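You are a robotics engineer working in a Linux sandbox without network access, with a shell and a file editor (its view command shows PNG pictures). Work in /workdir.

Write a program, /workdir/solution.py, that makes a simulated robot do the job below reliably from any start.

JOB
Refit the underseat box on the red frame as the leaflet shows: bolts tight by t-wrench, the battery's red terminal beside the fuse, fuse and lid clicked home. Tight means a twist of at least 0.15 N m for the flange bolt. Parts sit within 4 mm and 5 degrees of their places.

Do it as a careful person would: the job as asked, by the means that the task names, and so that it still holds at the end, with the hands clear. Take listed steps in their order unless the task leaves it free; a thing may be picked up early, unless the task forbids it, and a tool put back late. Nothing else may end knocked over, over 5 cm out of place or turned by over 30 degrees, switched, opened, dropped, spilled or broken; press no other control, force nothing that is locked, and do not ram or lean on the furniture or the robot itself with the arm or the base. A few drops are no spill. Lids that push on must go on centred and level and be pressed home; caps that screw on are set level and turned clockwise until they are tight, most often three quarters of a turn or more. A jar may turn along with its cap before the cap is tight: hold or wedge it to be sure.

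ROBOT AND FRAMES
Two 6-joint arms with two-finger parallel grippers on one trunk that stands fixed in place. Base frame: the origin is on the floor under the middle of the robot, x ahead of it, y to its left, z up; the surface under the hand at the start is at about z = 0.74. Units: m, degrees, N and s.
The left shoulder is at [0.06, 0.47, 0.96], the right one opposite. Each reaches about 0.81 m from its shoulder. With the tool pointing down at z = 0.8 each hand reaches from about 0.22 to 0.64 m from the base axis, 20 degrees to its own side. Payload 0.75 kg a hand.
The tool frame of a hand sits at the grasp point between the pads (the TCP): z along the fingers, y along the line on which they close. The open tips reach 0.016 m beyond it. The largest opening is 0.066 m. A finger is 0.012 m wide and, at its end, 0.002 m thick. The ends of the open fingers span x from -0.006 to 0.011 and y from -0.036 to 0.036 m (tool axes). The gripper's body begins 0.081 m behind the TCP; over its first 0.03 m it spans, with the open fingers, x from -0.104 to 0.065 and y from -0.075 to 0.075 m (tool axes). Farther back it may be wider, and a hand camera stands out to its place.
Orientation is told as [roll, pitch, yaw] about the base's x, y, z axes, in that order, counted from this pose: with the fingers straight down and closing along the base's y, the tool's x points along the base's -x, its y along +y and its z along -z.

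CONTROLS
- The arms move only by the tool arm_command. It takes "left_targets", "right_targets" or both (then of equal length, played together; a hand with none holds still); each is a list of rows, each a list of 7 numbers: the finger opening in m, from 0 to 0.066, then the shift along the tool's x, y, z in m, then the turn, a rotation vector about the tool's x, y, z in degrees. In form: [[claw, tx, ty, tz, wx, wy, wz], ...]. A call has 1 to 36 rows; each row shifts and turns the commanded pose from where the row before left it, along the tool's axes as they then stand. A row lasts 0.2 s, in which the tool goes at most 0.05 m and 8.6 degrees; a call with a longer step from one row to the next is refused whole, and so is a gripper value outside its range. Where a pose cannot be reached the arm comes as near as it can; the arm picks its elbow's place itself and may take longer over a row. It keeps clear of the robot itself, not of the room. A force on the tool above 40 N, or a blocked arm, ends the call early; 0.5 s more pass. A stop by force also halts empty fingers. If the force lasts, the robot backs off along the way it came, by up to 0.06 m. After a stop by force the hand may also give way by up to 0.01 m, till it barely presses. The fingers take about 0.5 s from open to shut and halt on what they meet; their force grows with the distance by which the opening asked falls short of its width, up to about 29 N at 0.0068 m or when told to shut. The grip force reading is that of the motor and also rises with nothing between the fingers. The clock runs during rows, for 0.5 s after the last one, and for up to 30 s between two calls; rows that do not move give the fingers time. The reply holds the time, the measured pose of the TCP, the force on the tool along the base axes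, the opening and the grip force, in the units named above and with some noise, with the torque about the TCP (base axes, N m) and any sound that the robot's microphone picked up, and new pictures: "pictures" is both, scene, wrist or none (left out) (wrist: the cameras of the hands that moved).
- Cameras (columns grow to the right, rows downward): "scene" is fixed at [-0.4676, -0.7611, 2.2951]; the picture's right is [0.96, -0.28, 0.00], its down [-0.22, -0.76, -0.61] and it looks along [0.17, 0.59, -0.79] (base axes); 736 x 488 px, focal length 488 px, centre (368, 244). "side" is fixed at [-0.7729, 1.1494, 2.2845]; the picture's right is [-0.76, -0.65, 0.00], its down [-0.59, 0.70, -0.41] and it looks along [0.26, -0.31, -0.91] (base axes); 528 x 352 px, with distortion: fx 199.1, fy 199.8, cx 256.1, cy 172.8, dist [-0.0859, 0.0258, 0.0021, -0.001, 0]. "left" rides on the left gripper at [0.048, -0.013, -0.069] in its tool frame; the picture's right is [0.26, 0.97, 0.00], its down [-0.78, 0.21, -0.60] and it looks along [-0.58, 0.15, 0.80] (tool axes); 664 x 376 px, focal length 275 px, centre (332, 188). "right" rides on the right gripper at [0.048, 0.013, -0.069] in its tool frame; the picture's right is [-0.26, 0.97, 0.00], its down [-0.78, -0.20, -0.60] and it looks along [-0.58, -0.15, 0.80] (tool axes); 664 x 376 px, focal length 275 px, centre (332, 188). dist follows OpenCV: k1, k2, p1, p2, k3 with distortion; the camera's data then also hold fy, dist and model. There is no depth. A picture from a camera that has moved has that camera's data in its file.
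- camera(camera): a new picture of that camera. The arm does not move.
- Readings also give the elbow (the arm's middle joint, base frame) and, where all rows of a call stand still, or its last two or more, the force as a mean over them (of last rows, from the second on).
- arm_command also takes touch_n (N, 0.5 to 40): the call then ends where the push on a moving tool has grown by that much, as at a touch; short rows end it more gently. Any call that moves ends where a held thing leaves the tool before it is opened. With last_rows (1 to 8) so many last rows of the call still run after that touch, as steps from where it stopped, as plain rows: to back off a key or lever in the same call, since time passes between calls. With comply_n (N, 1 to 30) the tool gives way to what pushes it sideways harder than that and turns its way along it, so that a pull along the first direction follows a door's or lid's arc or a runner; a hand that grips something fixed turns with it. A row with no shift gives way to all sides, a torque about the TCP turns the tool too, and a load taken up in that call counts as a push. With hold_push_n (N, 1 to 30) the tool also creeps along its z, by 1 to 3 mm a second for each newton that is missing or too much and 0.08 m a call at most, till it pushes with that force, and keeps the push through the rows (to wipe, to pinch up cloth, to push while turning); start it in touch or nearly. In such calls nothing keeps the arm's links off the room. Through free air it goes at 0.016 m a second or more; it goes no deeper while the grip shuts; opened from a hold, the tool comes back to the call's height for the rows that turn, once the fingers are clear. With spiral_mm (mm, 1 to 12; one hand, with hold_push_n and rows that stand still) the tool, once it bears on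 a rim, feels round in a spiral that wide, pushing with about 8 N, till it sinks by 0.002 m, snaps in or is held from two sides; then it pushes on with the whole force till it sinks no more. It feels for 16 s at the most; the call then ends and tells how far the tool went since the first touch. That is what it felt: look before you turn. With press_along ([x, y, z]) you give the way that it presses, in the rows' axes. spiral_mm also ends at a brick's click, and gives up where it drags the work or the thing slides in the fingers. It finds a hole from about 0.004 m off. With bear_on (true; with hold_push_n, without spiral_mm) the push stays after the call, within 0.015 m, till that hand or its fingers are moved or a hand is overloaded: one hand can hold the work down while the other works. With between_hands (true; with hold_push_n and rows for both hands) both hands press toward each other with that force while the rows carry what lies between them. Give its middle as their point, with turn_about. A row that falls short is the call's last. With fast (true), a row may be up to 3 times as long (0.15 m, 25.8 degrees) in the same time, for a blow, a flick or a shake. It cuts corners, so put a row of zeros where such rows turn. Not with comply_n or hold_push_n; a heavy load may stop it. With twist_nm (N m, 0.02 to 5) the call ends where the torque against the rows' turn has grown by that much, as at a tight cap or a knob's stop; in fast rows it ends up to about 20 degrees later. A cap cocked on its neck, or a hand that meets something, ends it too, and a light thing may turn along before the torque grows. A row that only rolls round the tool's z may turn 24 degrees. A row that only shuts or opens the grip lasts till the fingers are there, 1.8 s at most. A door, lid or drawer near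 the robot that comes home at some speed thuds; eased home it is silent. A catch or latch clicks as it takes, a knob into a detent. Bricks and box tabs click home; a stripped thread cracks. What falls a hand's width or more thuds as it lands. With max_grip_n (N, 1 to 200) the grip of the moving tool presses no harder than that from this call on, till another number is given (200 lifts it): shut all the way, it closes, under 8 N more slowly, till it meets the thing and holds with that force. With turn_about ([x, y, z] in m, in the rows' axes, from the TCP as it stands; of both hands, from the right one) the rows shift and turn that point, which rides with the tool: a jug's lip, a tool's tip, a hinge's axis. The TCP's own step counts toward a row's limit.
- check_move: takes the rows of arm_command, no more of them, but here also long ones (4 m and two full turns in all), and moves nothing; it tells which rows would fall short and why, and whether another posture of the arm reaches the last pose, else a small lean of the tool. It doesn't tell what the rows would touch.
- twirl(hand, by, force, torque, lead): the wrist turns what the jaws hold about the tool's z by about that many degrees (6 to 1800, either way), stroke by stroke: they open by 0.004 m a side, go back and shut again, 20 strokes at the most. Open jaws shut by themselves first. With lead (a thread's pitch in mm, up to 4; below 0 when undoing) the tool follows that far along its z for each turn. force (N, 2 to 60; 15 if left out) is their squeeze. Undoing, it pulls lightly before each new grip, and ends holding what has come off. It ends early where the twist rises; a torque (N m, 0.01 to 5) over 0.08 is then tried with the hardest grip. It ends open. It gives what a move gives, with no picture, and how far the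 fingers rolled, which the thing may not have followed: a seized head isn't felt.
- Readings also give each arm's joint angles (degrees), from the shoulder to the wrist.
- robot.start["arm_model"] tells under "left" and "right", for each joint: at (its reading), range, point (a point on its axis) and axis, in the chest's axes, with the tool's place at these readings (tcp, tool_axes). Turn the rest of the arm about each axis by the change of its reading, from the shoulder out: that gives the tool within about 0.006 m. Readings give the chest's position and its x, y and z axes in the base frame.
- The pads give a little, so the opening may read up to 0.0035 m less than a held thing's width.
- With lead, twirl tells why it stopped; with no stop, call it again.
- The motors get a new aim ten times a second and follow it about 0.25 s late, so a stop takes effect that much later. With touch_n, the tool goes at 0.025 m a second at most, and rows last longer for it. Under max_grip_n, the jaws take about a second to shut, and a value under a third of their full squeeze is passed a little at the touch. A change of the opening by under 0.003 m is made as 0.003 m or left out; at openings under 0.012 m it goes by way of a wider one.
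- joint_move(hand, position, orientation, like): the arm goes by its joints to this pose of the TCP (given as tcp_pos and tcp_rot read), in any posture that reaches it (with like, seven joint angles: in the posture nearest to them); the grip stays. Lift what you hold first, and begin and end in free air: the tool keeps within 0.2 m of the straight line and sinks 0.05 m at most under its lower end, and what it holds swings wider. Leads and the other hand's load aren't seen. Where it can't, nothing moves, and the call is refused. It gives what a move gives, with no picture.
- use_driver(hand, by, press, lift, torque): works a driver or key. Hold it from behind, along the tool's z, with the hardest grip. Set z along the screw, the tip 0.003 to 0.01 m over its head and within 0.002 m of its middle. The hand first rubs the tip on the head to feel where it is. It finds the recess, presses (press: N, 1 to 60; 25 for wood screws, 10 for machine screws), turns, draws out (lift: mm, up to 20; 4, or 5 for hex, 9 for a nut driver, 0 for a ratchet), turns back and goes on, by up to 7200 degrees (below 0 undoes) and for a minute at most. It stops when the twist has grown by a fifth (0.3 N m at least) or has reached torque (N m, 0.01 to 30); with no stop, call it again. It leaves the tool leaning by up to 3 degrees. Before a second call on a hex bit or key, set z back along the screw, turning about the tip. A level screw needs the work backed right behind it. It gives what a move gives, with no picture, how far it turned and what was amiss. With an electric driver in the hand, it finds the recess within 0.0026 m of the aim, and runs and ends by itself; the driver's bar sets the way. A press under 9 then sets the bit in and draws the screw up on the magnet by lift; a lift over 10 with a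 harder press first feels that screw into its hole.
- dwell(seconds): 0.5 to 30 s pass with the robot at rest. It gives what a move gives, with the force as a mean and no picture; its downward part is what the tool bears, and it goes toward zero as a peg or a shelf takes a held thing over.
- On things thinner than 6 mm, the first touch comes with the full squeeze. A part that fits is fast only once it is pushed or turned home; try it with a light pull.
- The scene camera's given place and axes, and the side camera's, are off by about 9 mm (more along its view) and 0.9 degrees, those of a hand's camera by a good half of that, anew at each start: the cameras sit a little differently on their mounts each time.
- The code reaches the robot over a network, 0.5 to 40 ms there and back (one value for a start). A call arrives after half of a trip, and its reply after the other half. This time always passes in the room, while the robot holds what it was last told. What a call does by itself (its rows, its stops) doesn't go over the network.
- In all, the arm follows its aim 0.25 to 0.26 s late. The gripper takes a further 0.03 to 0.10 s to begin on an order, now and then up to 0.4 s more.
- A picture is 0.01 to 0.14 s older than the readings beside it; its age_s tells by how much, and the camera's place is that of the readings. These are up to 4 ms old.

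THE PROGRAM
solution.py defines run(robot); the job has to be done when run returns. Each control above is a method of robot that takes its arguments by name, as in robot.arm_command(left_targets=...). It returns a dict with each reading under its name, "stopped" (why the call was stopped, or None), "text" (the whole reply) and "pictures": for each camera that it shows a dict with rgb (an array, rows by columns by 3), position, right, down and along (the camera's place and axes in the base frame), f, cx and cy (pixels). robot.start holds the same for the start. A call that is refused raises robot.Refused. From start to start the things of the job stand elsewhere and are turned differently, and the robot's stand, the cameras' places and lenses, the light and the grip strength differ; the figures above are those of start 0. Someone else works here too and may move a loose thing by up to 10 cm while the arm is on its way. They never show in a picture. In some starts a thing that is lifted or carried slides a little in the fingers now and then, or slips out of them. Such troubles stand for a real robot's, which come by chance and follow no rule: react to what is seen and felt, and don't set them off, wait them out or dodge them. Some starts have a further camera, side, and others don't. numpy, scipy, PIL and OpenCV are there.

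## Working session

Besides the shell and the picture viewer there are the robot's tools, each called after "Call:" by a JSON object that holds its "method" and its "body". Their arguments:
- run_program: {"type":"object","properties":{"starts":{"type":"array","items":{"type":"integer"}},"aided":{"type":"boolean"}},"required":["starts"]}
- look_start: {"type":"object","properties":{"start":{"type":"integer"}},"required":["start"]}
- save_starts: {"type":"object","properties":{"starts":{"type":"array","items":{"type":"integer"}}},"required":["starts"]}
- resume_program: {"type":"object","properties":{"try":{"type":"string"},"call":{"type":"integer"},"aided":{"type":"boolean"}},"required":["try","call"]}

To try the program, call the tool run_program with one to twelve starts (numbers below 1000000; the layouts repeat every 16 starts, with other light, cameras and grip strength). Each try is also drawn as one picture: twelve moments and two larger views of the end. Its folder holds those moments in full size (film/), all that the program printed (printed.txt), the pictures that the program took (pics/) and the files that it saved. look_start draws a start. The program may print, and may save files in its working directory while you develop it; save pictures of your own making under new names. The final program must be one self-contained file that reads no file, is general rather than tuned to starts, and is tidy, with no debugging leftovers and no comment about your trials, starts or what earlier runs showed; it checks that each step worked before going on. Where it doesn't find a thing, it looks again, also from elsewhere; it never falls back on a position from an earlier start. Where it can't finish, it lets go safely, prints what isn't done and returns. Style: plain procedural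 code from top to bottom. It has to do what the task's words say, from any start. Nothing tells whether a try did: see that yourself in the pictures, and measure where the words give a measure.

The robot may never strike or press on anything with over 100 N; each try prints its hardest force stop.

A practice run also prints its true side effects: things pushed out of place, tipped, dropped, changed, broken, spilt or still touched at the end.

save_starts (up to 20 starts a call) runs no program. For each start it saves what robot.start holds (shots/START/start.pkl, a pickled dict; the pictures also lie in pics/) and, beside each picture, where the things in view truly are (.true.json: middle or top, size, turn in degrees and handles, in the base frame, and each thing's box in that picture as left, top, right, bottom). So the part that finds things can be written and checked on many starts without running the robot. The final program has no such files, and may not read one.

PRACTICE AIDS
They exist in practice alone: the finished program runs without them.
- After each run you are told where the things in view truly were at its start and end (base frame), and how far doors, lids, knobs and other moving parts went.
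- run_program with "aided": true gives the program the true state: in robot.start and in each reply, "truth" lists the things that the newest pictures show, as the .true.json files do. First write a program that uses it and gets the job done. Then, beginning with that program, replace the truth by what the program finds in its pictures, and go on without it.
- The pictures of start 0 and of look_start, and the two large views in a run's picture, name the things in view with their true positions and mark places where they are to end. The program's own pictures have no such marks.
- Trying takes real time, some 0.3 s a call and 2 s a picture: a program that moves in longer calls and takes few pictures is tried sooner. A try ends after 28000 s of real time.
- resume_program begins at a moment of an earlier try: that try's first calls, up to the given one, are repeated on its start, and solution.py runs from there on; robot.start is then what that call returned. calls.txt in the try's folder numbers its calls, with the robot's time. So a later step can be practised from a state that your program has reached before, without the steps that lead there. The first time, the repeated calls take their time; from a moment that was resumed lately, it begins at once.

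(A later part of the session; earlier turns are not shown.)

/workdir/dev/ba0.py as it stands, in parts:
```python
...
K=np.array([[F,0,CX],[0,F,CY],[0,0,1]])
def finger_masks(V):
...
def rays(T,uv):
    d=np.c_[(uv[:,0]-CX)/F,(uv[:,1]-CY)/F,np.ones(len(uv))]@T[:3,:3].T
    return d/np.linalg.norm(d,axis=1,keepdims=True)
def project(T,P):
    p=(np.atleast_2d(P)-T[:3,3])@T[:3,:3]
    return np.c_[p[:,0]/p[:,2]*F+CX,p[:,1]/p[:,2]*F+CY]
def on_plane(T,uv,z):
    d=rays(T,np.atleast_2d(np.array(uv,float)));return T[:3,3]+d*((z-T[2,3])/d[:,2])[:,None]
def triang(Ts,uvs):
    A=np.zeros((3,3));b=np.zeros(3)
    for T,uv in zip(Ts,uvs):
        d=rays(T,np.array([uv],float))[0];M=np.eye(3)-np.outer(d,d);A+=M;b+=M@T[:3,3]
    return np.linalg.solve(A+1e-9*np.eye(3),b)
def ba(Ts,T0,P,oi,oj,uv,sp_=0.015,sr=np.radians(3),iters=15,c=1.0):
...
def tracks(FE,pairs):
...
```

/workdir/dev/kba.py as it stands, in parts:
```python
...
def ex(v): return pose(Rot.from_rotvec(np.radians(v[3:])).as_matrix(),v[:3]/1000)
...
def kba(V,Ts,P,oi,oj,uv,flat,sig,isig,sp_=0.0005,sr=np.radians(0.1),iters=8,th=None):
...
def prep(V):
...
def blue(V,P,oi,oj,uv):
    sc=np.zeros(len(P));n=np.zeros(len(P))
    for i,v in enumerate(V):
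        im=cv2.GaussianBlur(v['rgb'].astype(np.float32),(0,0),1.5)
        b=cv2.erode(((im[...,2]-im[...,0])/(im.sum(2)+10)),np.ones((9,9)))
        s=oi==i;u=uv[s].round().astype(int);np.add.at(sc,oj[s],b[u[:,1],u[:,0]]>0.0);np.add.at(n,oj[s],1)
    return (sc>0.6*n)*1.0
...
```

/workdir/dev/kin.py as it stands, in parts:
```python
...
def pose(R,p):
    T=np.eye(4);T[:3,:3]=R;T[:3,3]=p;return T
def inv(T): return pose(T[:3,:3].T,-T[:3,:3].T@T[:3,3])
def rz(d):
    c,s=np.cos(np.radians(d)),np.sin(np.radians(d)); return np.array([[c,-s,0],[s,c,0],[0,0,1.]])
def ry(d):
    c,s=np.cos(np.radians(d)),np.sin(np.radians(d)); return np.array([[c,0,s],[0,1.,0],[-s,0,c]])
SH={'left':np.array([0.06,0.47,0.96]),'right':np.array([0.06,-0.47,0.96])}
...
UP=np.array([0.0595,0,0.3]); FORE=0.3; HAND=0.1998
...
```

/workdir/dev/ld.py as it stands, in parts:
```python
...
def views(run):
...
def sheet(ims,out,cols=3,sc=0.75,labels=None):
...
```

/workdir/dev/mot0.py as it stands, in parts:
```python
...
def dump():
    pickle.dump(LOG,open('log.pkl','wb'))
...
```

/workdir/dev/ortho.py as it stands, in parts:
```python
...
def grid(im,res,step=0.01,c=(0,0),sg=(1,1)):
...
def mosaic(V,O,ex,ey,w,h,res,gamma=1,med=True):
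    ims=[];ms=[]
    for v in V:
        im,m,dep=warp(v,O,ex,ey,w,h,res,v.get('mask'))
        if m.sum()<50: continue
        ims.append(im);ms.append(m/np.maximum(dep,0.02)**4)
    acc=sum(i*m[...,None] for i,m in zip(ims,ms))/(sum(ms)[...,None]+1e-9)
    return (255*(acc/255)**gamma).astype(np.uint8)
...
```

```bash
cd /workdir/dev; export OMP_NUM_THREADS=1 OPENBLAS_NUM_THREADS=1; cat > ba1.py <<'E'
from ba0 import *
import kba,time
def feats(v,mask,z=0.74,res=0.001,N=760):
    T=v['T'];c=T[:3,3]
    d=T[:3,:3]@np.linalg.inv(K)@np.array([332,130,1]);ctr=c+d*(z-c[2])/min(d[2],-0.8)
    x0,y0=ctr[0]-N*res/2,ctr[1]-N*res/2
    A=np.array([[0,res,x0-c[0]],[res,0,y0-c[1]],[0,0,z-c[2]]])
    H=K@T[:3,:3].T@A
    g=cv2.cvtColor(v['rgb'],cv2.COLOR_RGB2GRAY)
    w=cv2.warpPerspective(g,H,(N,N),flags=cv2.INTER_CUBIC|cv2.WARP_INVERSE_MAP,borderMode=cv2.BORDER_REPLICATE)
    ok=255*(1-mask);ok[:4]=0;ok[-4:]=0;ok[:,:4]=0;ok[:,-4:]=0
    m=cv2.warpPerspective(ok,H,(N,N),flags=cv2.INTER_NEAREST|cv2.WARP_INVERSE_MAP)
    uu,vv=np.meshgrid(np.arange(N),np.arange(N));dep=H[2,0]*uu+H[2,1]*vv+H[2,2]
    m[(dep<0.02)|(dep>0.5)]=0
    s=cv2.SIFT_create(0,contrastThreshold=0.008,edgeThreshold=8,enable_precise_upscale=True)
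    kp=s.detect(cv2.GaussianBlur(w,(0,0),0.8),m)
    seen=set();k2=[]
    for k in sorted(kp,key=lambda k:-k.response):
        key=(round(k.pt[0]),round(k.pt[1]))
        if key in seen or k.size<2.5 or k.size>16: continue
        seen.add(key);k.angle=0;k2.append(k)
    kp,des=s.compute(w,k2[:1000])
    if not kp: return np.zeros((0,2)),np.zeros((0,128),np.float32)
    P=np.array([k.pt for k in kp]);p=np.c_[P,np.ones(len(P))]@H.T
    des=np.sqrt(des/des.sum(1,keepdims=True))
    return p[:,:2]/p[:,2:],des.astype(np.float32)
def raw_matches(V,FE):
    out=[];G=[on_plane(v['T'],f[0],0.76) if len(f[0]) else None for v,f in zip(V,FE)]
    for i in range(len(V)):
        for j in range(i):
            (a,da),(b,db)=FE[i],FE[j]
            if len(a)<5 or len(b)<5: continue
            Sm=da@db.T;k=Sm.argmax(1);n=np.arange(len(a));s=Sm[n,k];back=Sm.argmax(0);Sm[n,k]=0
            ok=(back[k]==n)&(s>0.9)&((1-s)<0.7*(1-Sm.max(1)))&(np.linalg.norm(G[i]-G[j][k],axis=1)<0.08)
            if ok.sum()>=6: out.append((i,j,n[ok],k[ok]))
    return out
def solve(V,FE,RM):
    T0=[v['T'] for v in V];Ts=T0
    for tol in (None,4,1.5):
        pairs=[]
        for i,j,ia,ib in RM:
            a,b=FE[i][0],FE[j][0]
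            if tol is None:
                H,inl=cv2.findHomography(a[ia],b[ib],cv2.RANSAC,2.5)
                if H is None or inl.sum()<10: continue
                inl=inl.ravel()>0
            else:
                ra,rb=rays(Ts[i],a[ia]),rays(Ts[j],b[ib]);t=Ts[j][:3,3]-Ts[i][:3,3]
                if np.linalg.norm(t)<0.01: continue
                nn=np.cross(t,ra);nn/=np.linalg.norm(nn,axis=1,keepdims=True)
                inl=np.abs((nn*rb).sum(1))*F<tol
                if inl.sum()<5: continue
            pairs.append((i,j,ia[inl],ib[inl]))
        tr=tracks(FE,pairs)
        if tol is None: P=np.array([np.mean([on_plane(Ts[i],FE[i][0][k],0.745)[0] for i,k in g],0) for g in tr])
        else:
            tr=[g for g in tr if len(g)>=3]
            P=np.array([triang([Ts[i] for i,k in g],[FE[i][0][k] for i,k in g]) for g in tr])
            ok=(P[:,2]>0.7)&(P[:,2]<1.02);P=P[ok];tr=[g for g,o in zip(tr,ok) if o]
        oi=np.array([i for g in tr for i,k in g]);oj=np.array([j for j,g in enumerate(tr) for _ in g]);uv=np.array([FE[i][0][k] for g in tr for i,k in g])
        Ts,P,e=ba(Ts,T0,P,oi,oj,uv)
        cnt=np.bincount(oi[e<1.5],minlength=len(V))
        print(len(pairs),len(tr),len(e),np.median(e),(e<1.5).mean())
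    print(cnt)
    return Ts,P,oi,oj,uv,e,cnt
def sg(**k):
    d=dict(m=[5,5,5,.7,.7,.7],b=[0]*6,o=[1]*6,g=[0]*6,s=[0]*6,f1=[0]*6,f2=[0]*6,f3=[0]*6);d.update(k);return np.ravel(list(d.values())).astype(float)
if __name__=='__main__':
    V=[];t=time.time()
    for run in sys.argv[2:]: V+=views(run)
    M=finger_masks(V)
    V=[v for v in V if (v['h'],round(v['gap'],2)) in M]
    for v in V: v['mask']=M[v['h'],round(v['gap'],2)]
    FE=[feats(v,v['mask'].copy()) for v in V];print(time.time()-t)
    RM=raw_matches(V,FE);print(time.time()-t)
    R=solve(V,FE,RM);print(time.time()-t)
    pickle.dump((V,R),open(f'/workdir/tmp/ba_{sys.argv[1]}.pkl','wb'))
E
python3 ba1.py all0 004_start0 006_start0; cat > k2.py <<'E'
from kba import *
from ba1 import sg
V,(Ts,P,oi,oj,uv,e,cnt)=pickle.load(open('/workdir/tmp/ba_all0.pkl','rb'))
ok=e<2;oi,oj,uv=oi[ok],oj[ok],uv[ok]
prep(V);flat=blue(V,P,oi,oj,uv);print(flat.sum())
for name,sig,isig in [('off',sg(),[0]*4),('grav',sg(g=[1]*6),[0]*4),('grav+base',sg(g=[1]*6,b=[3,3,3,.5,.5,.5]),[0]*4),('grav+s+f1',sg(g=[1]*6,s=[.3]*6,f1=[.3]*6),[0]*4),('grav+f23',sg(g=[1]*6,f2=[.3]*6,f3=[.3]*6),[0]*4)]:
    print(name)
    R=kba(V,Ts,P,oi,oj,uv,flat,sig,np.array(isig,float),sp_=0.001,sr=0.003)
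    use=sig.reshape(-1,6).any(1)
    print(np.c_[R[2][0].reshape(-1,6)[use],R[2][1].reshape(-1,6)[use]].round(2))
    if name=='grav':
        pickle.dump((V,R,oi,oj,uv,flat),open(f'/workdir/tmp/kba_off.pkl','wb'))
        for v,d,c in zip(V,R[4],cnt):
            if np.linalg.norm(d[:3])>0.0012 or np.linalg.norm(d[3:])>0.004: print(v['h'][0],c,v['q'],(d[:3]*1000).round(1),np.degrees(d[3:]).round(2))
E
python3 k2.py
```

```text
34.5617949962616
52.078449964523315
3053 8356 37424 0.4205273088921312 0.8631092347156905
4714 3956 27050 0.6097620159437465 0.7374121996303142
4547 4129 29432 0.5703508361534246 0.783432998097309
[329 310 266 249 270 171 244 291 249 202 147 206 233 190 243 208 178 250 358 185 293 267 204 204 228 303 147 143 158 310 150 157 200 339 107 151 193  38  69  12  57  79  55  40  34 125 109  80  59
  33  51  84  80  97  97 118 103 117  82  39  72 135 105 143 125 141 330 306 152 155 192 229 170 138 153 235 179 183 114 230 197 155 105 170 206 195 255 182 224 202 182 100 193 139 160 181 173 154
 247 278 130 157 192 208 239 228 194 212 162 111 243 134 140  94 165 170  83  49  73  42  95  61 106  25 114  75  47  67  42  72  19 139 115 152 153  77  68  65  84 175  41  37 139 261  93  80  62
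 132  33  51  54  64  58]
67.6313726902008
1492.0
off
 dev mm [0.34 0.4  0.39] deg [0.074 0.056 0.049] intr [-0.  0.  0. -0.]
 dev mm [0.39 0.44 0.42] deg [0.065 0.071 0.06 ] intr [-0.  0. -0. -0.]
 med 0.421 flat 0.00014
[[-2.39 -4.81  1.16 -0.32 -0.1  -0.24 -7.92 -4.57  1.76  0.19 -0.54  0.06]
 [ 0.09 -0.12  0.08 -1.22 -0.71 -0.49 -1.16 -0.23  0.14  2.37  0.79  0.12]]
grav
 dev mm [0.34 0.38 0.4 ] deg [0.071 0.053 0.046] intr [-0.  0.  0. -0.]
 dev mm [0.39 0.44 0.42] deg [0.063 0.072 0.058] intr [-0.  0. -0. -0.]
 med 0.421 flat 0.00014
[[-2.33 -4.82  1.23 -0.32 -0.07 -0.24 -7.91 -4.55  1.85  0.18 -0.52  0.06]
 [ 0.09 -0.13 -0.01 -1.22 -0.71 -0.49 -1.15 -0.24  0.19  2.37  0.8   0.12]
 [ 0.   -0.    0.03  0.26  0.09  0.    0.    0.   -0.01  0.1   0.1   0.  ]]
r 33 [ -6.7  31.   47.8  14.6 108.7 -35.8] [ 0.1 -0.6 -1. ] [ 0.05  0.11 -0.01]
r 80 [ 16.   37.4  32.7  -2.5 117.8 -45.4] [-0.5 -0.4 -1. ] [ 0.05 -0.01 -0.11]
r 97 [44.4 42.2 42.2 -4.5 94.1 30.4] [ 1.3 -0.1  0.3] [-0.04  0.21  0.04]
l 228 [-93.1  33.   76.6  57.6  94.2  63.6] [0.4 0.6 1.2] [-0.19  0.01 -0.07]
l 212 [ -59.4   32.5   55.2   -7.6   74.7 -134.7] [-0.3  1.   0.7] [-0.13  0.02 -0.02]
r 94 [38.2 44.7 58.3 48.2 83.4 74.9] [-0.  -1.3  0.1] [0.06 0.   0.02]
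r 165 [  68.3   38.2   50.6  -22.3   74.8 -146.2] [ 0.2 -1.4  0.7] [0.19 0.01 0.  ]
r 37 [ 27.9  53.   46.  -52.   83.1 -81.7] [-0.5  1.  -1. ] [-0.12 -0.12  0.04]
r 51 [ 61.7  36.2  70.5 -30.7  92.  124.4] [ 1.  -0.7 -0.1] [ 0.13 -0.   -0.03]
grav+base
 dev mm [0.3  0.29 0.25] deg [0.053 0.046 0.037] intr [-0.  0.  0. -0.]
 dev mm [0.37 0.34 0.29] deg [0.06  0.058 0.052] intr [-0.  0. -0. -0.]
 med 0.421 flat 0.00014
[[-2.2  -4.96  0.71 -0.29 -0.09 -0.26 -7.71 -4.4   1.42  0.18 -0.54  0.07]
 [-1.76  1.33 -0.01 -0.09  0.18  0.03  0.41 -0.69 -0.07  0.19  0.03 -0.19]
 [ 0.12 -0.17  0.01 -1.13 -0.67 -0.53 -0.78 -0.12  0.12  2.27  0.83  0.15]
 [ 0.    0.   -0.01  0.09  0.08  0.    0.    0.01 -0.03  0.07  0.11  0.  ]]
grav+s+f1
 dev mm [0.36 0.39 0.38] deg [0.064 0.055 0.05 ] intr [-0.  0.  0. -0.]
 dev mm [0.4  0.43 0.43] deg [0.063 0.071 0.053] intr [-0.  0. -0. -0.]
 med 0.421 flat 0.00014
[[-2.34 -4.81  1.27 -0.31 -0.07 -0.24 -7.88 -4.53  1.76  0.18 -0.52  0.06]
 [ 0.08 -0.13 -0.04 -1.22 -0.71 -0.49 -1.15 -0.2   0.21  2.35  0.79  0.12]
 [ 0.    0.    0.04  0.13  0.04  0.    0.   -0.   -0.03  0.06 -0.01  0.  ]
 [-0.01 -0.02 -0.02 -0.02  0.01 -0.01  0.   -0.    0.05  0.03  0.04  0.04]
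 [ 0.   -0.01 -0.    0.03  0.    0.    0.   -0.02  0.02  0.01  0.02  0.  ]]
grav+f23
 dev mm [0.32 0.38 0.4 ] deg [0.07  0.054 0.043] intr [-0.  0.  0. -0.]
 dev mm [0.4  0.41 0.41] deg [0.065 0.07  0.057] intr [-0.  0. -0. -0.]
 med 0.421 flat 0.00014
[[-2.36 -4.8   1.23 -0.31 -0.07 -0.25 -7.91 -4.55  1.59  0.18 -0.52  0.06]
 [ 0.12  0.15  0.16 -1.12 -0.75 -0.5  -1.13 -0.02  0.25  2.33  0.77  0.12]
 [ 0.   -0.04 -0.    0.22  0.07  0.    0.   -0.03 -0.04 -0.02  0.01  0.  ]
 [ 0.03  0.1   0.03 -0.01 -0.02 -0.03 -0.05  0.04  0.02 -0.04 -0.06 -0.03]
 [-0.02 -0.12  0.12 -0.11  0.06  0.02  0.05  0.04  0.15  0.04  0.09  0.01]]
```

```bash
cd /workdir/dev; export OMP_NUM_THREADS=1 OPENBLAS_NUM_THREADS=1; cat > k3.py <<'E'
from kba import *
import kba as KB
V,R,oi,oj,uv,flat=pickle.load(open('/workdir/tmp/kba_off.pkl','rb'))
Ts,P=R[0],R[1]
def model(v,x):
    x=x.reshape(-1,6);h=v['h'];q=v['qs']+x[7]+x[8]*v['g']
    T=pose(np.eye(3),SH[h])@ex(x[0])@pose(rz(q[0]),[0,0,0])@ex(x[1])@pose(ry(q[1]),[0,0,0])@pose(np.eye(3),UP)@ex(x[2])@pose(ry(q[2]),[0,0,0])@pose(np.eye(3),[0,0,FORE])@ex(x[3])@pose(rz(q[3]),[0,0,0])@ex(x[4])@pose(ry(q[4]),[0,0,0])@ex(x[5])@pose(rz(q[5]),[0,0,0])@pose(np.eye(3),[0,0,HAND])
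    return T@ex(x[6])@v['M0']
KB.model=model;KB.NP=54
sig=np.ravel([[1,1,1,.2,.2,.2]]*6+[[5,5,5,.7,.7,.7],[1.5]*6,[.2]*6]).astype(float)
R=kba(V,Ts,P,oi,oj,uv,flat,sig,np.zeros(4),sp_=0.0007,sr=0.002,iters=7)
print(np.c_[R[2][0].reshape(-1,6),R[2][1].reshape(-1,6)].round(2))
print(np.c_[R[5][0],R[5][1]].round(2))
pickle.dump((V,R,oi,oj,uv,flat),open(f'/workdir/tmp/kba_full.pkl','wb'))
E
python3 k3.py; cat >> ortho.py <<'E'
def load0():
    V,R,*_=pickle.load(open('/workdir/tmp/kba_full.pkl','rb'))
    for v,T in zip(V,R[0]): v['Tt']=T
    return V
E
python3 - <<'E'
from ortho import *
V=load0()
idx=[i for i,v in enumerate(V) if v['h']=='right' and v['gap']>0.06][7:33]
sheet([(255*(V[i]['rgb'][:330,130:560]/255)**0.7).astype(np.uint8) for i in idx[:20]],'../tmp/a.png',4,0.95,idx)
E
```

```text
 dev mm [0.24 0.23 0.22] deg [0.043 0.038 0.036] intr [-0.  0.  0. -0.]
 dev mm [0.29 0.27 0.25] deg [0.048 0.041 0.047] intr [-0.  0. -0. -0.]
 med 0.418 flat 0.00014
[[-0.01  0.17 -0.21 -0.09  0.18  0.    0.06 -0.15 -0.22  0.16  0.05 -0.02]
 [-0.09 -0.08 -0.21 -0.04 -0.    0.   -0.11 -0.07 -0.22 -0.03 -0.   -0.02]
 [-0.09 -0.08 -0.38  0.01  0.    0.02 -0.09 -0.07 -0.41  0.01  0.   -0.02]
 [ 0.03 -0.08 -0.24 -0.03 -0.01 -0.02  0.03 -0.07 -0.33 -0.05 -0.    0.04]
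 [-0.41 -0.09 -0.24 -0.01 -0.01 -0.02 -0.02 -0.03 -0.33  0.03  0.01  0.04]
 [-0.04 -0.09  0.03  0.01 -0.01 -0.01  0.28 -0.03  0.04 -0.02  0.01  0.  ]
 [-2.28 -4.86  0.84 -0.3  -0.08 -0.13 -7.8  -4.38  0.98  0.17 -0.55  0.04]
 [ 0.02 -0.18  0.02 -1.06 -0.66 -0.59 -1.04 -0.01  0.07  2.21  0.8   0.19]
 [ 0.    0.   -0.    0.07  0.08  0.    0.   -0.   -0.04  0.05  0.06  0.  ]]
[[0.61 0.6  0.77 0.03 0.04 0.2  0.72 0.69 0.78 0.04 0.04 0.2 ]
 [0.58 0.84 0.77 0.06 0.2  0.2  0.65 0.84 0.78 0.06 0.2  0.2 ]
 [0.97 0.84 0.44 0.04 0.2  0.05 0.97 0.84 0.53 0.05 0.2  0.07]
 [0.76 0.84 0.74 0.06 0.15 0.2  0.75 0.84 0.74 0.06 0.15 0.2 ]
 [0.4  0.72 0.74 0.06 0.2  0.2  0.38 0.71 0.74 0.05 0.2  0.2 ]
 [0.33 0.72 0.98 0.05 0.2  0.2  0.32 0.71 0.98 0.05 0.2  0.2 ]
 [0.14 0.11 1.07 0.02 0.02 0.64 0.13 0.13 1.06 0.02 0.02 0.64]
 [0.29 0.29 0.36 0.28 0.28 0.66 0.29 0.31 0.36 0.28 0.28 0.66]
 [0.2  0.01 0.05 0.09 0.11 0.2  0.2  0.01 0.05 0.09 0.1  0.2 ]]
```

View /workdir/tmp/a.png

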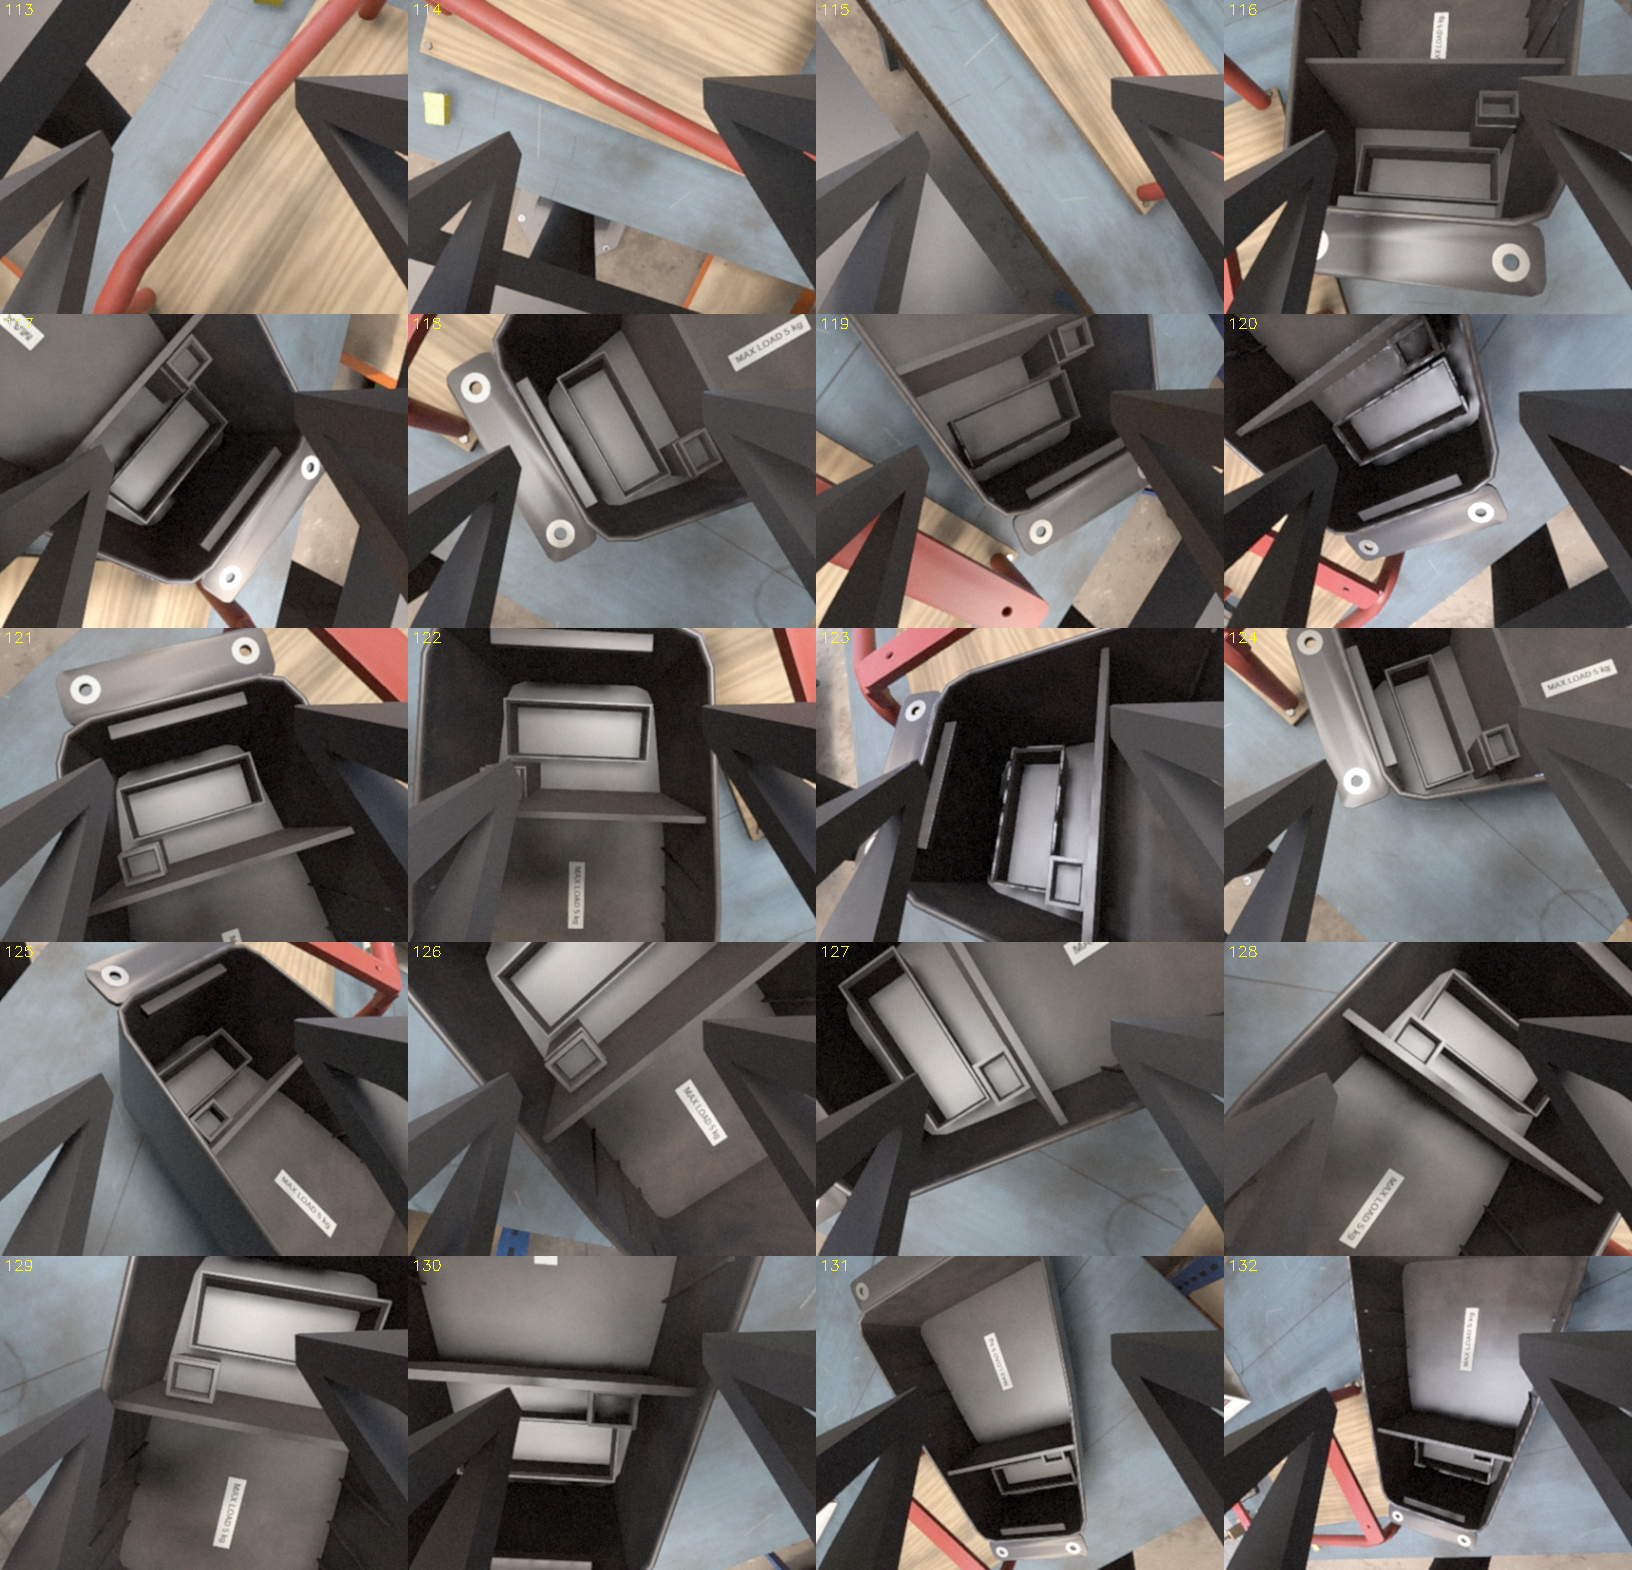

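```bash
cd /workdir/dev; export OMP_NUM_THREADS=1; python3 - <<'E'
from ortho import *
V=load0()
def px(i,x,y):
    k=i-113;return ((x-(k%4)*408+0.5)/0.95+130-0.5,(y-(k//4)*314+0.5)/0.95-0.5)
Rb=rz(-29);Ob=np.array([0.55,-0.319,0.74])
def tri(name,*a):
    Ts=[V[i]['Tt'] for i,_,_ in a];uv=[px(*b) for b in a];P=triang(Ts,uv)
    print(name,(Rb.T@(P-Ob)*1000).round(1),[np.linalg.norm(project(T,P)[0]-u).round(1) for T,u in zip(Ts,uv)])
tri('collarA',(116,1511,262),(118,560,533),(121,85,689),(124,1357,780))
tri('collarB',(118,476,387),(121,245,650),(124,1309,641))
tri('holder1',(116,1478,118),(118,675,445),(121,162,841))
tri('holder2',(116,1518,119),(118,692,478),(121,118,851))
tri('well1',(116,1357,143),(118,601,353),(121,263,800))
tri('well2',(116,1355,197),(118,557,378),(121,252,753))
tri('ledge',(118,528,378),(121,247,703))
tri('div',(116,1306,60),(121,352,828),(122,705,817))
E
```

```text
collarA [-183.1  -53.1  110.2] [np.float64(1.4), np.float64(0.6), np.float64(0.5), np.float64(0.7)]
collarB [-182.5   46.4  110.7] [np.float64(0.5), np.float64(0.7), np.float64(0.9)]
holder1 [-84.6 -40.5  71.8] [np.float64(2.0), np.float64(3.4), np.float64(4.8)]
holder2 [-86.6 -68.7  75.4] [np.float64(0.9), np.float64(1.7), np.float64(1.4)]
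well1 [-92.2  56.7  36.6] [np.float64(4.0), np.float64(2.5), np.float64(2.4)]
well2 [-136.7   61.7   21.6] [np.float64(2.3), np.float64(0.9), np.float64(2.2)]
ledge [-153.9   40.9  100. ] [np.float64(0.9), np.float64(0.8)]
div [-58.3  82.3 101.1] [np.float64(0.7), np.float64(1.9), np.float64(2.0)]
```

```bash
cd /workdir/dev; export OMP_NUM_THREADS=1; cat > edgefit.py <<'E'
from ortho import *
from scipy.optimize import least_squares
from scipy.ndimage import map_coordinates
def rect(x0,x1,y0,y1,z): return [((x0,y0,z),(x1,y0,z)),((x1,y0,z),(x1,y1,z)),((x1,y1,z),(x0,y1,z)),((x0,y1,z),(x0,y0,z))]
def poly(P,closed=True): return list(zip(P,list(P[1:])+([P[0]] if closed else [])))
def circle(x,y,z,r,n=12):
    k=r/np.cos(np.pi/n)**0.667
    return poly([(x+k*np.cos(a),y+k*np.sin(a),z) for a in np.arange(n)*2*np.pi/n])
def draw(v,segs,T,sc=2,col=(0,255,0),gamma=0.6,margin=20):
    S=np.array(segs,float).reshape(-1,3)/1000@T[:3,:3].T+T[:3,3]
    uv=project(v['Tt'],S)
    lo=np.clip(uv.min(0)-margin,0,[600,320]).astype(int);hi=np.clip(uv.max(0)+margin,lo+40,[664,376]).astype(int)
    im=(255*(v['rgb'][lo[1]:hi[1],lo[0]:hi[0]]/255)**gamma).astype(np.uint8)
    if sc>20: sc=sc/max(hi-lo)
    im=cv2.resize(im,None,fx=sc,fy=sc,interpolation=cv2.INTER_CUBIC)
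    for a,b in ((uv-lo+0.5)*sc-0.5).reshape(-1,2,2):
        n=int(min(np.linalg.norm(b-a)/4+2,500))
        for t in np.linspace(0,1,n):
            p=(a+(b-a)*t).round().astype(int)
            if 0<=p[0]<im.shape[1] and 0<=p[1]<im.shape[0]: im[p[1],p[0]]=col
    return im
def fit(V,fn,x0,ranges=(4,3,2,1.5),step=4,prior=0.02,ming=0.03,maxd=0.45):
    "fn(x)-> (segs in mm, T)"
    x=np.array(x0,float)
    G=[np.log(cv2.GaussianBlur(v['rgb'].astype(np.float32),(0,0),0.6)+15) for v in V]
    def pts(x,idx,t):
        segs,T=fn(x);S=np.array(segs,float)/1000@T[:3,:3].T+T[:3,3]
        return S[idx,0]*(1-t[:,None])+S[idx,1]*t[:,None],S[idx,1]-S[idx,0]
    segs,T=fn(x);Ls=np.linalg.norm(np.diff(np.array(segs,float),axis=1)[:,0],axis=1)
    ns=np.maximum(1,(Ls/step).round().astype(int));idx=np.repeat(np.arange(len(ns)),ns);t=np.concatenate([(np.arange(n)+0.5)/n*0.8+0.1 for n in ns])
    for rg in ranges:
        P,D=pts(x,idx,t);obs=[]
        for v,g in zip(V,G):
            Tc=v['Tt'];dep=(P-Tc[:3,3])@Tc[:3,2]
            uv=project(Tc,P);d=project(Tc,P+D*0.01)-uv;n=np.c_[-d[:,1],d[:,0]]/np.linalg.norm(d,axis=1,keepdims=True)
            ok=(dep>0.04)&(dep<maxd)&(uv[:,0]>6)&(uv[:,0]<657)&(uv[:,1]>6)&(uv[:,1]<369)
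            k=np.where(ok)[0];k=k[v['mask'][uv[k,1].astype(int),uv[k,0].astype(int)]==0]
            if len(k)<3: continue
            s=np.arange(-rg-0.5,rg+0.51,0.25);tg=np.c_[n[k,1],-n[k,0]]
            pr=0
            for o in(-1,0,1):
                q=uv[k,None]+n[k,None]*s[None,:,None]+tg[:,None]*o
                pr=pr+np.stack([map_coordinates(g[...,c],[q[...,1],q[...,0]],order=1) for c in range(3)],-1)/3
            gr=np.linalg.norm(pr[:,4:]-pr[:,:-4],axis=2)/3**.5;b=gr.argmax(1);m=gr.max(1)
            good=(m>ming)&(b>0)&(b<gr.shape[1]-1)
            obs.append((Tc,k[good],n[k[good]],(uv[k]+n[k]*s[b+2][:,None])[good]))
        def res(y):
            P,_=pts(y,idx,t)
            return np.concatenate([((project(Tc,P[k])-u)*n).sum(1) for Tc,k,n,u in obs]+[(y-x0)*prior])
        r=least_squares(res,x,loss='cauchy',f_scale=max(0.5,rg/4),max_nfev=15);x=r.x
    print('n',len(r.fun),'med',np.median(abs(r.fun)).round(2))
    return x
E
python3 - <<'E'
from edgefit import *
V=load0();VB=[v for v in V if v['h']=='right']
def place(x): return pose(rz(-29+x[2]),np.array([0.55+x[0]/1000,-0.319+x[1]/1000,0.74]))
def rings(x):
    s=[]
    for cx,cy,z in((-x[3],x[4],x[6]),(-x[3],-x[4],x[6]),(x[3],x[5],x[7]),(x[3],-x[5],x[7])): s+=circle(cx,cy,z,x[8])
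    return s,place(x)
T=pose(rz(-29),[0.55,-0.319,0.74])
ims=[]
for z in (0.110,):
    O=T[:3,3]+[0,0,z]
    ims.append(grid(mosaic(VB,O,T[:3,0],-T[:3,1],0.43,0.27,0.0004,0.6),0.0004,0.01,(0,0),(1,-1)))
sheet(ims,'../tmp/a.png',1,1)
E
```

```text
(no output)
```

View /workdir/tmp/a.png

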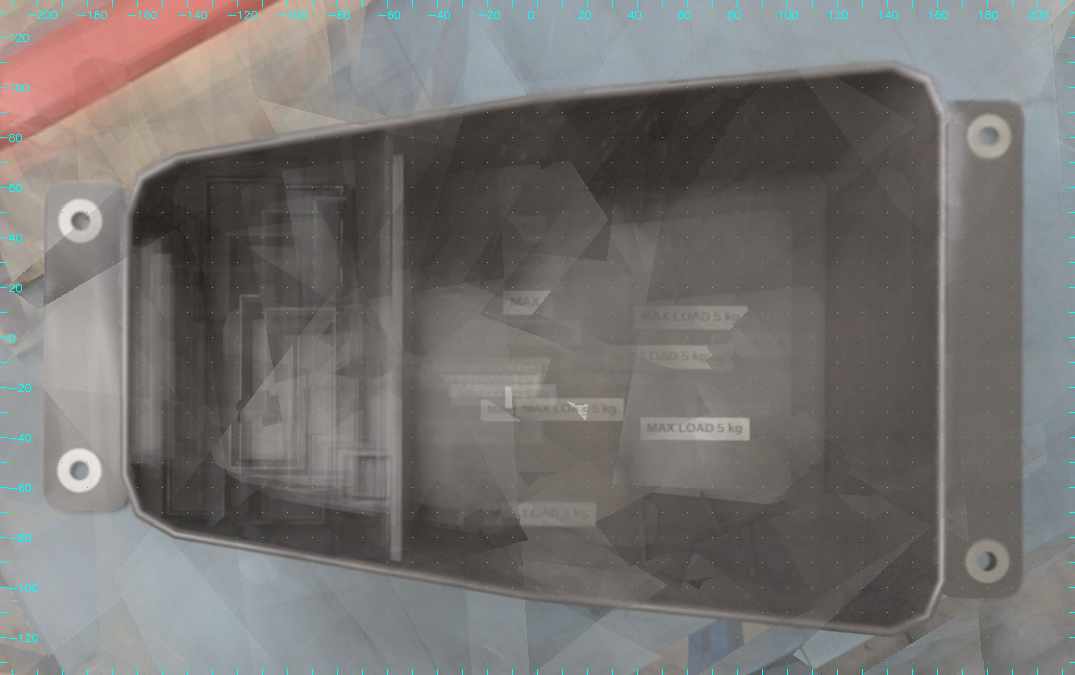

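```bash
cd /workdir/dev; export OMP_NUM_THREADS=1; python3 - <<'E'
from edgefit import *
V=load0();VB=[v for v in V if v['h']=='right']
def place(x): return pose(rz(-29+x[2]),np.array([0.55+x[0]/1000,-0.319+x[1]/1000,0.74]))
def rings(x):
    s=[]
    for cx,cy,z in((-x[3],x[4],x[6]),(-x[3],-x[4],x[6]),(x[3],x[5],x[7]),(x[3],-x[5],x[7])): s+=circle(cx,cy,z,x[8])
    return s,place(x)
x=fit(VB,rings,[-3,-2.5,-0.2,182,50,85,110,110,8.8]);print('rings',x)
T=place(x);pickle.dump(T,open('../tmp/Tbox0.pkl','wb'))
y=fit(VB,lambda y:(circle(-x[3],50,y[1],y[0],8)+circle(-x[3],-50,y[1],y[0],8),T),[3.8,110],ranges=(2,1.5,1),maxd=0.2);print('hole',y)
ims=[]
for z in (0.1,0.072,0.03,0.003):
    O=T[:3,3]+[0,0,z]-T[:3,0]*0.105
    ims.append(grid(mosaic([V[i] for i in (116,118,121,122,124,126,127,128,129)],O,T[:3,0],-T[:3,1],0.14,0.2,0.00035,0.6),0.00035,0.01,(-0.105,0),(1,-1)))
sheet(ims,'../tmp/a.png',4,1)
E
```

```text
n 763 med 0.25
rings [ -3.0647  -2.768   -0.2192 181.713   49.9226  84.8276 109.9255 109.9531   8.8968]
n 203 med 0.25
hole [  3.7312 109.482 ]
```

View /workdir/tmp/a.png

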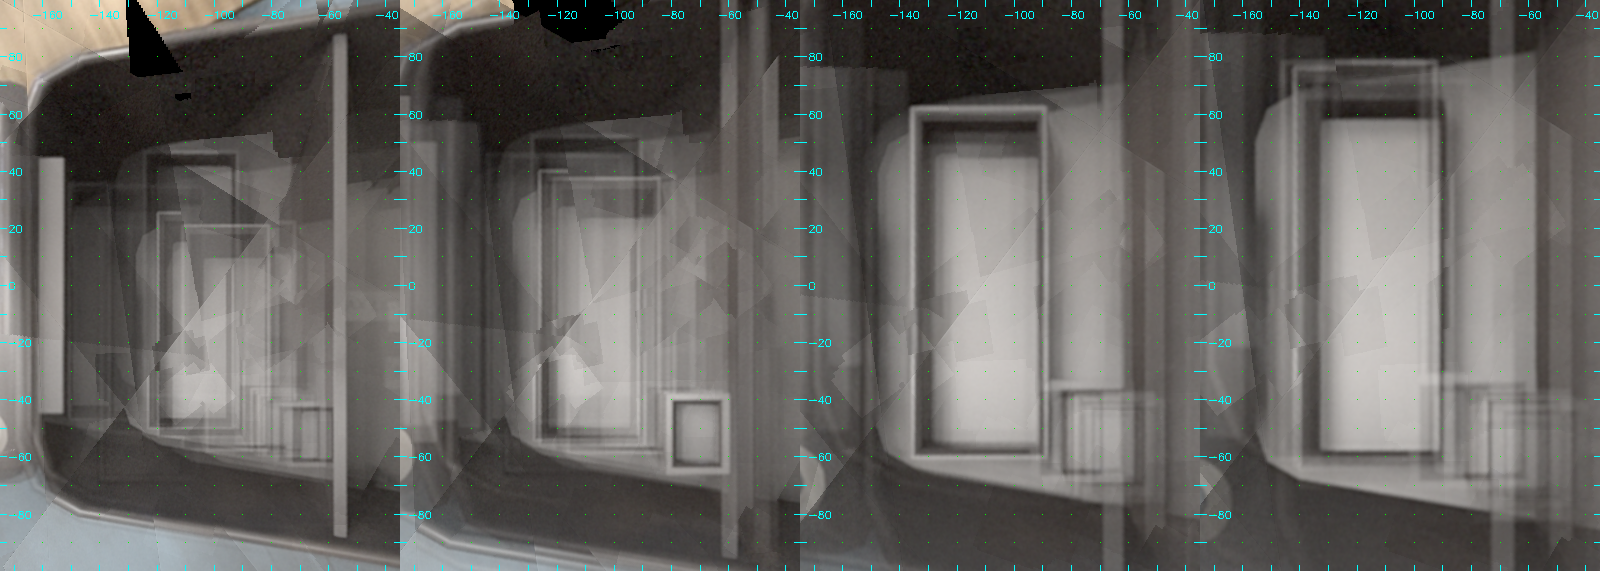

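```bash
cd /workdir/dev; export OMP_NUM_THREADS=1; python3 - <<'E'
from edgefit import *
V=load0();VB=[V[i] for i in range(116,131) if i not in(120,123)]
T=pickle.load(open('../tmp/Tbox0.pkl','rb'))
rg=(2,1.5,1,1)
d=fit(VB,lambda y:(rect(y[0],y[1],-y[2],y[2],y[3]),T),[-58,-53.5,87.5,100],rg);print('div',d)
l=fit(VB,lambda y:(rect(y[0],y[1],-y[2],y[2],y[3]),T),[-161,-152.5,45,100],rg);print('ledge',l)
fh=lambda y:(rect(y[0]-y[2],y[0]+y[2],y[1]-y[3],y[1]+y[3],y[6])+rect(y[0]-y[4],y[0]+y[4],y[1]-y[5],y[1]+y[5],y[6]),T)
h=fit(VB,fh,[-70.5,-51.7,11,14,8.5,11.5,72],(1.5,1.5,1,1),step=3,maxd=0.2);print('holder',h)
w=fit(VB,fh,[-112,0,24,61,21.5,58.5,26],(2,1.5,1,1),maxd=0.22);print('well',w)
lab=fit([V[i] for i in range(116,137)],lambda y:(rect(y[0],y[1],y[2],y[3],y[4]),T),[5,75,-7,7,3],(12,8,4,2,1));print('label',lab)
rim=lambda y:(poly([(y[0],y[1],y[14]),(y[2],y[3],y[14]),(y[4],y[5],y[14]),(y[6],y[7],y[14]),(y[8],y[9],y[14]),(y[10],y[11],y[14]),(y[12],y[13],y[14])]+[(y[12],-y[13],y[14]),(y[10],-y[11],y[14]),(y[8],-y[9],y[14]),(y[6],-y[7],y[14]),(y[4],-y[5],y[14]),(y[2],-y[3],y[14]),(y[0],-y[1],y[14])]),T)
r=fit([v for v in V if v['h']=='right'],rim,[-165,53,-160,69,-143,77,0,102,145,115,160,110,165,95,109],(2,2,1.5,1),prior=0.3);print('rim',r)
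segs=rect(d[0],d[1],-d[2],d[2],d[3])+rect(l[0],l[1],-l[2],l[2],l[3])+fh(h)[0]+fh(w)[0]
sheet([draw(V[i],segs,T,520) for i in (116,118,121,126,127,129)],'../tmp/a.png',3,1)
E
```

```text
n 667 med 0.24
div [-58.0398 -53.5177  88.2573  99.4894]
n 369 med 0.25
ledge [-161.8285 -152.5884   45.3239   99.4564]
n 434 med 0.25
holder [-70.7784 -51.8964  11.2263  14.3167   8.6123  11.6438  73.6195]
n 531 med 0.24
well [-110.9094   -1.3686   23.0965   57.5972   20.9966   57.5696   32.1833]
n 636 med 0.24
label [19.2633 84.5531 -8.7577  8.7764  4.4093]
n 2264 med 0.34
rim [-163.5028   52.0793 -159.3717   69.4991 -135.8228   78.448     0.5815  101.6299  143.2652  115.569   157.8001  109.3141  164.5525   93.0669  109.4362]
```

View /workdir/tmp/a.png

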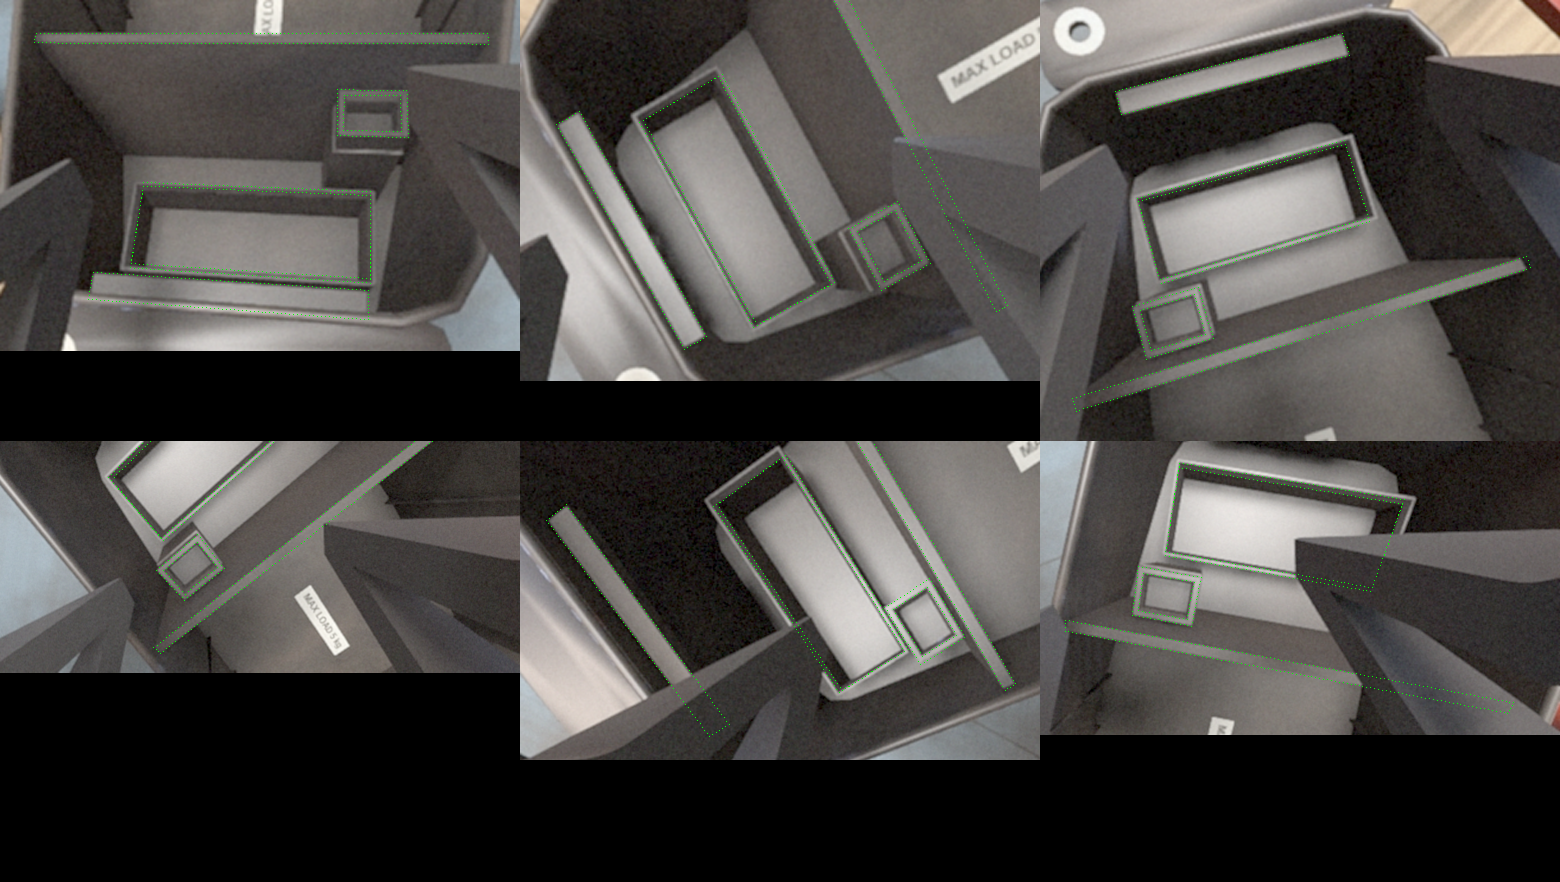

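```bash
cd /workdir/dev; export OMP_NUM_THREADS=1
python3 - <<'E'
from edgefit import *
V=load0()
idx=[i for i,v in enumerate(V) if v['h']=='left' and v['gap']>0.06][1:]
print(idx)
sheet([V[i]['rgb'][:330,130:560] for i in idx[:28]][1::1][:25],'../tmp/a.png',5,0.8,idx[1:])
E
```

```text
[2, 67, 68, 69, 70, 71, 72, 73, 74, 75, 76, 77, 78, 79, 80, 81, 82, 83, 84, 85, 86, 87, 88, 89, 90, 91, 92, 93, 94, 95, 96, 97, 98, 99, 100, 101, 102, 103, 104, 105, 106, 107, 108]
```

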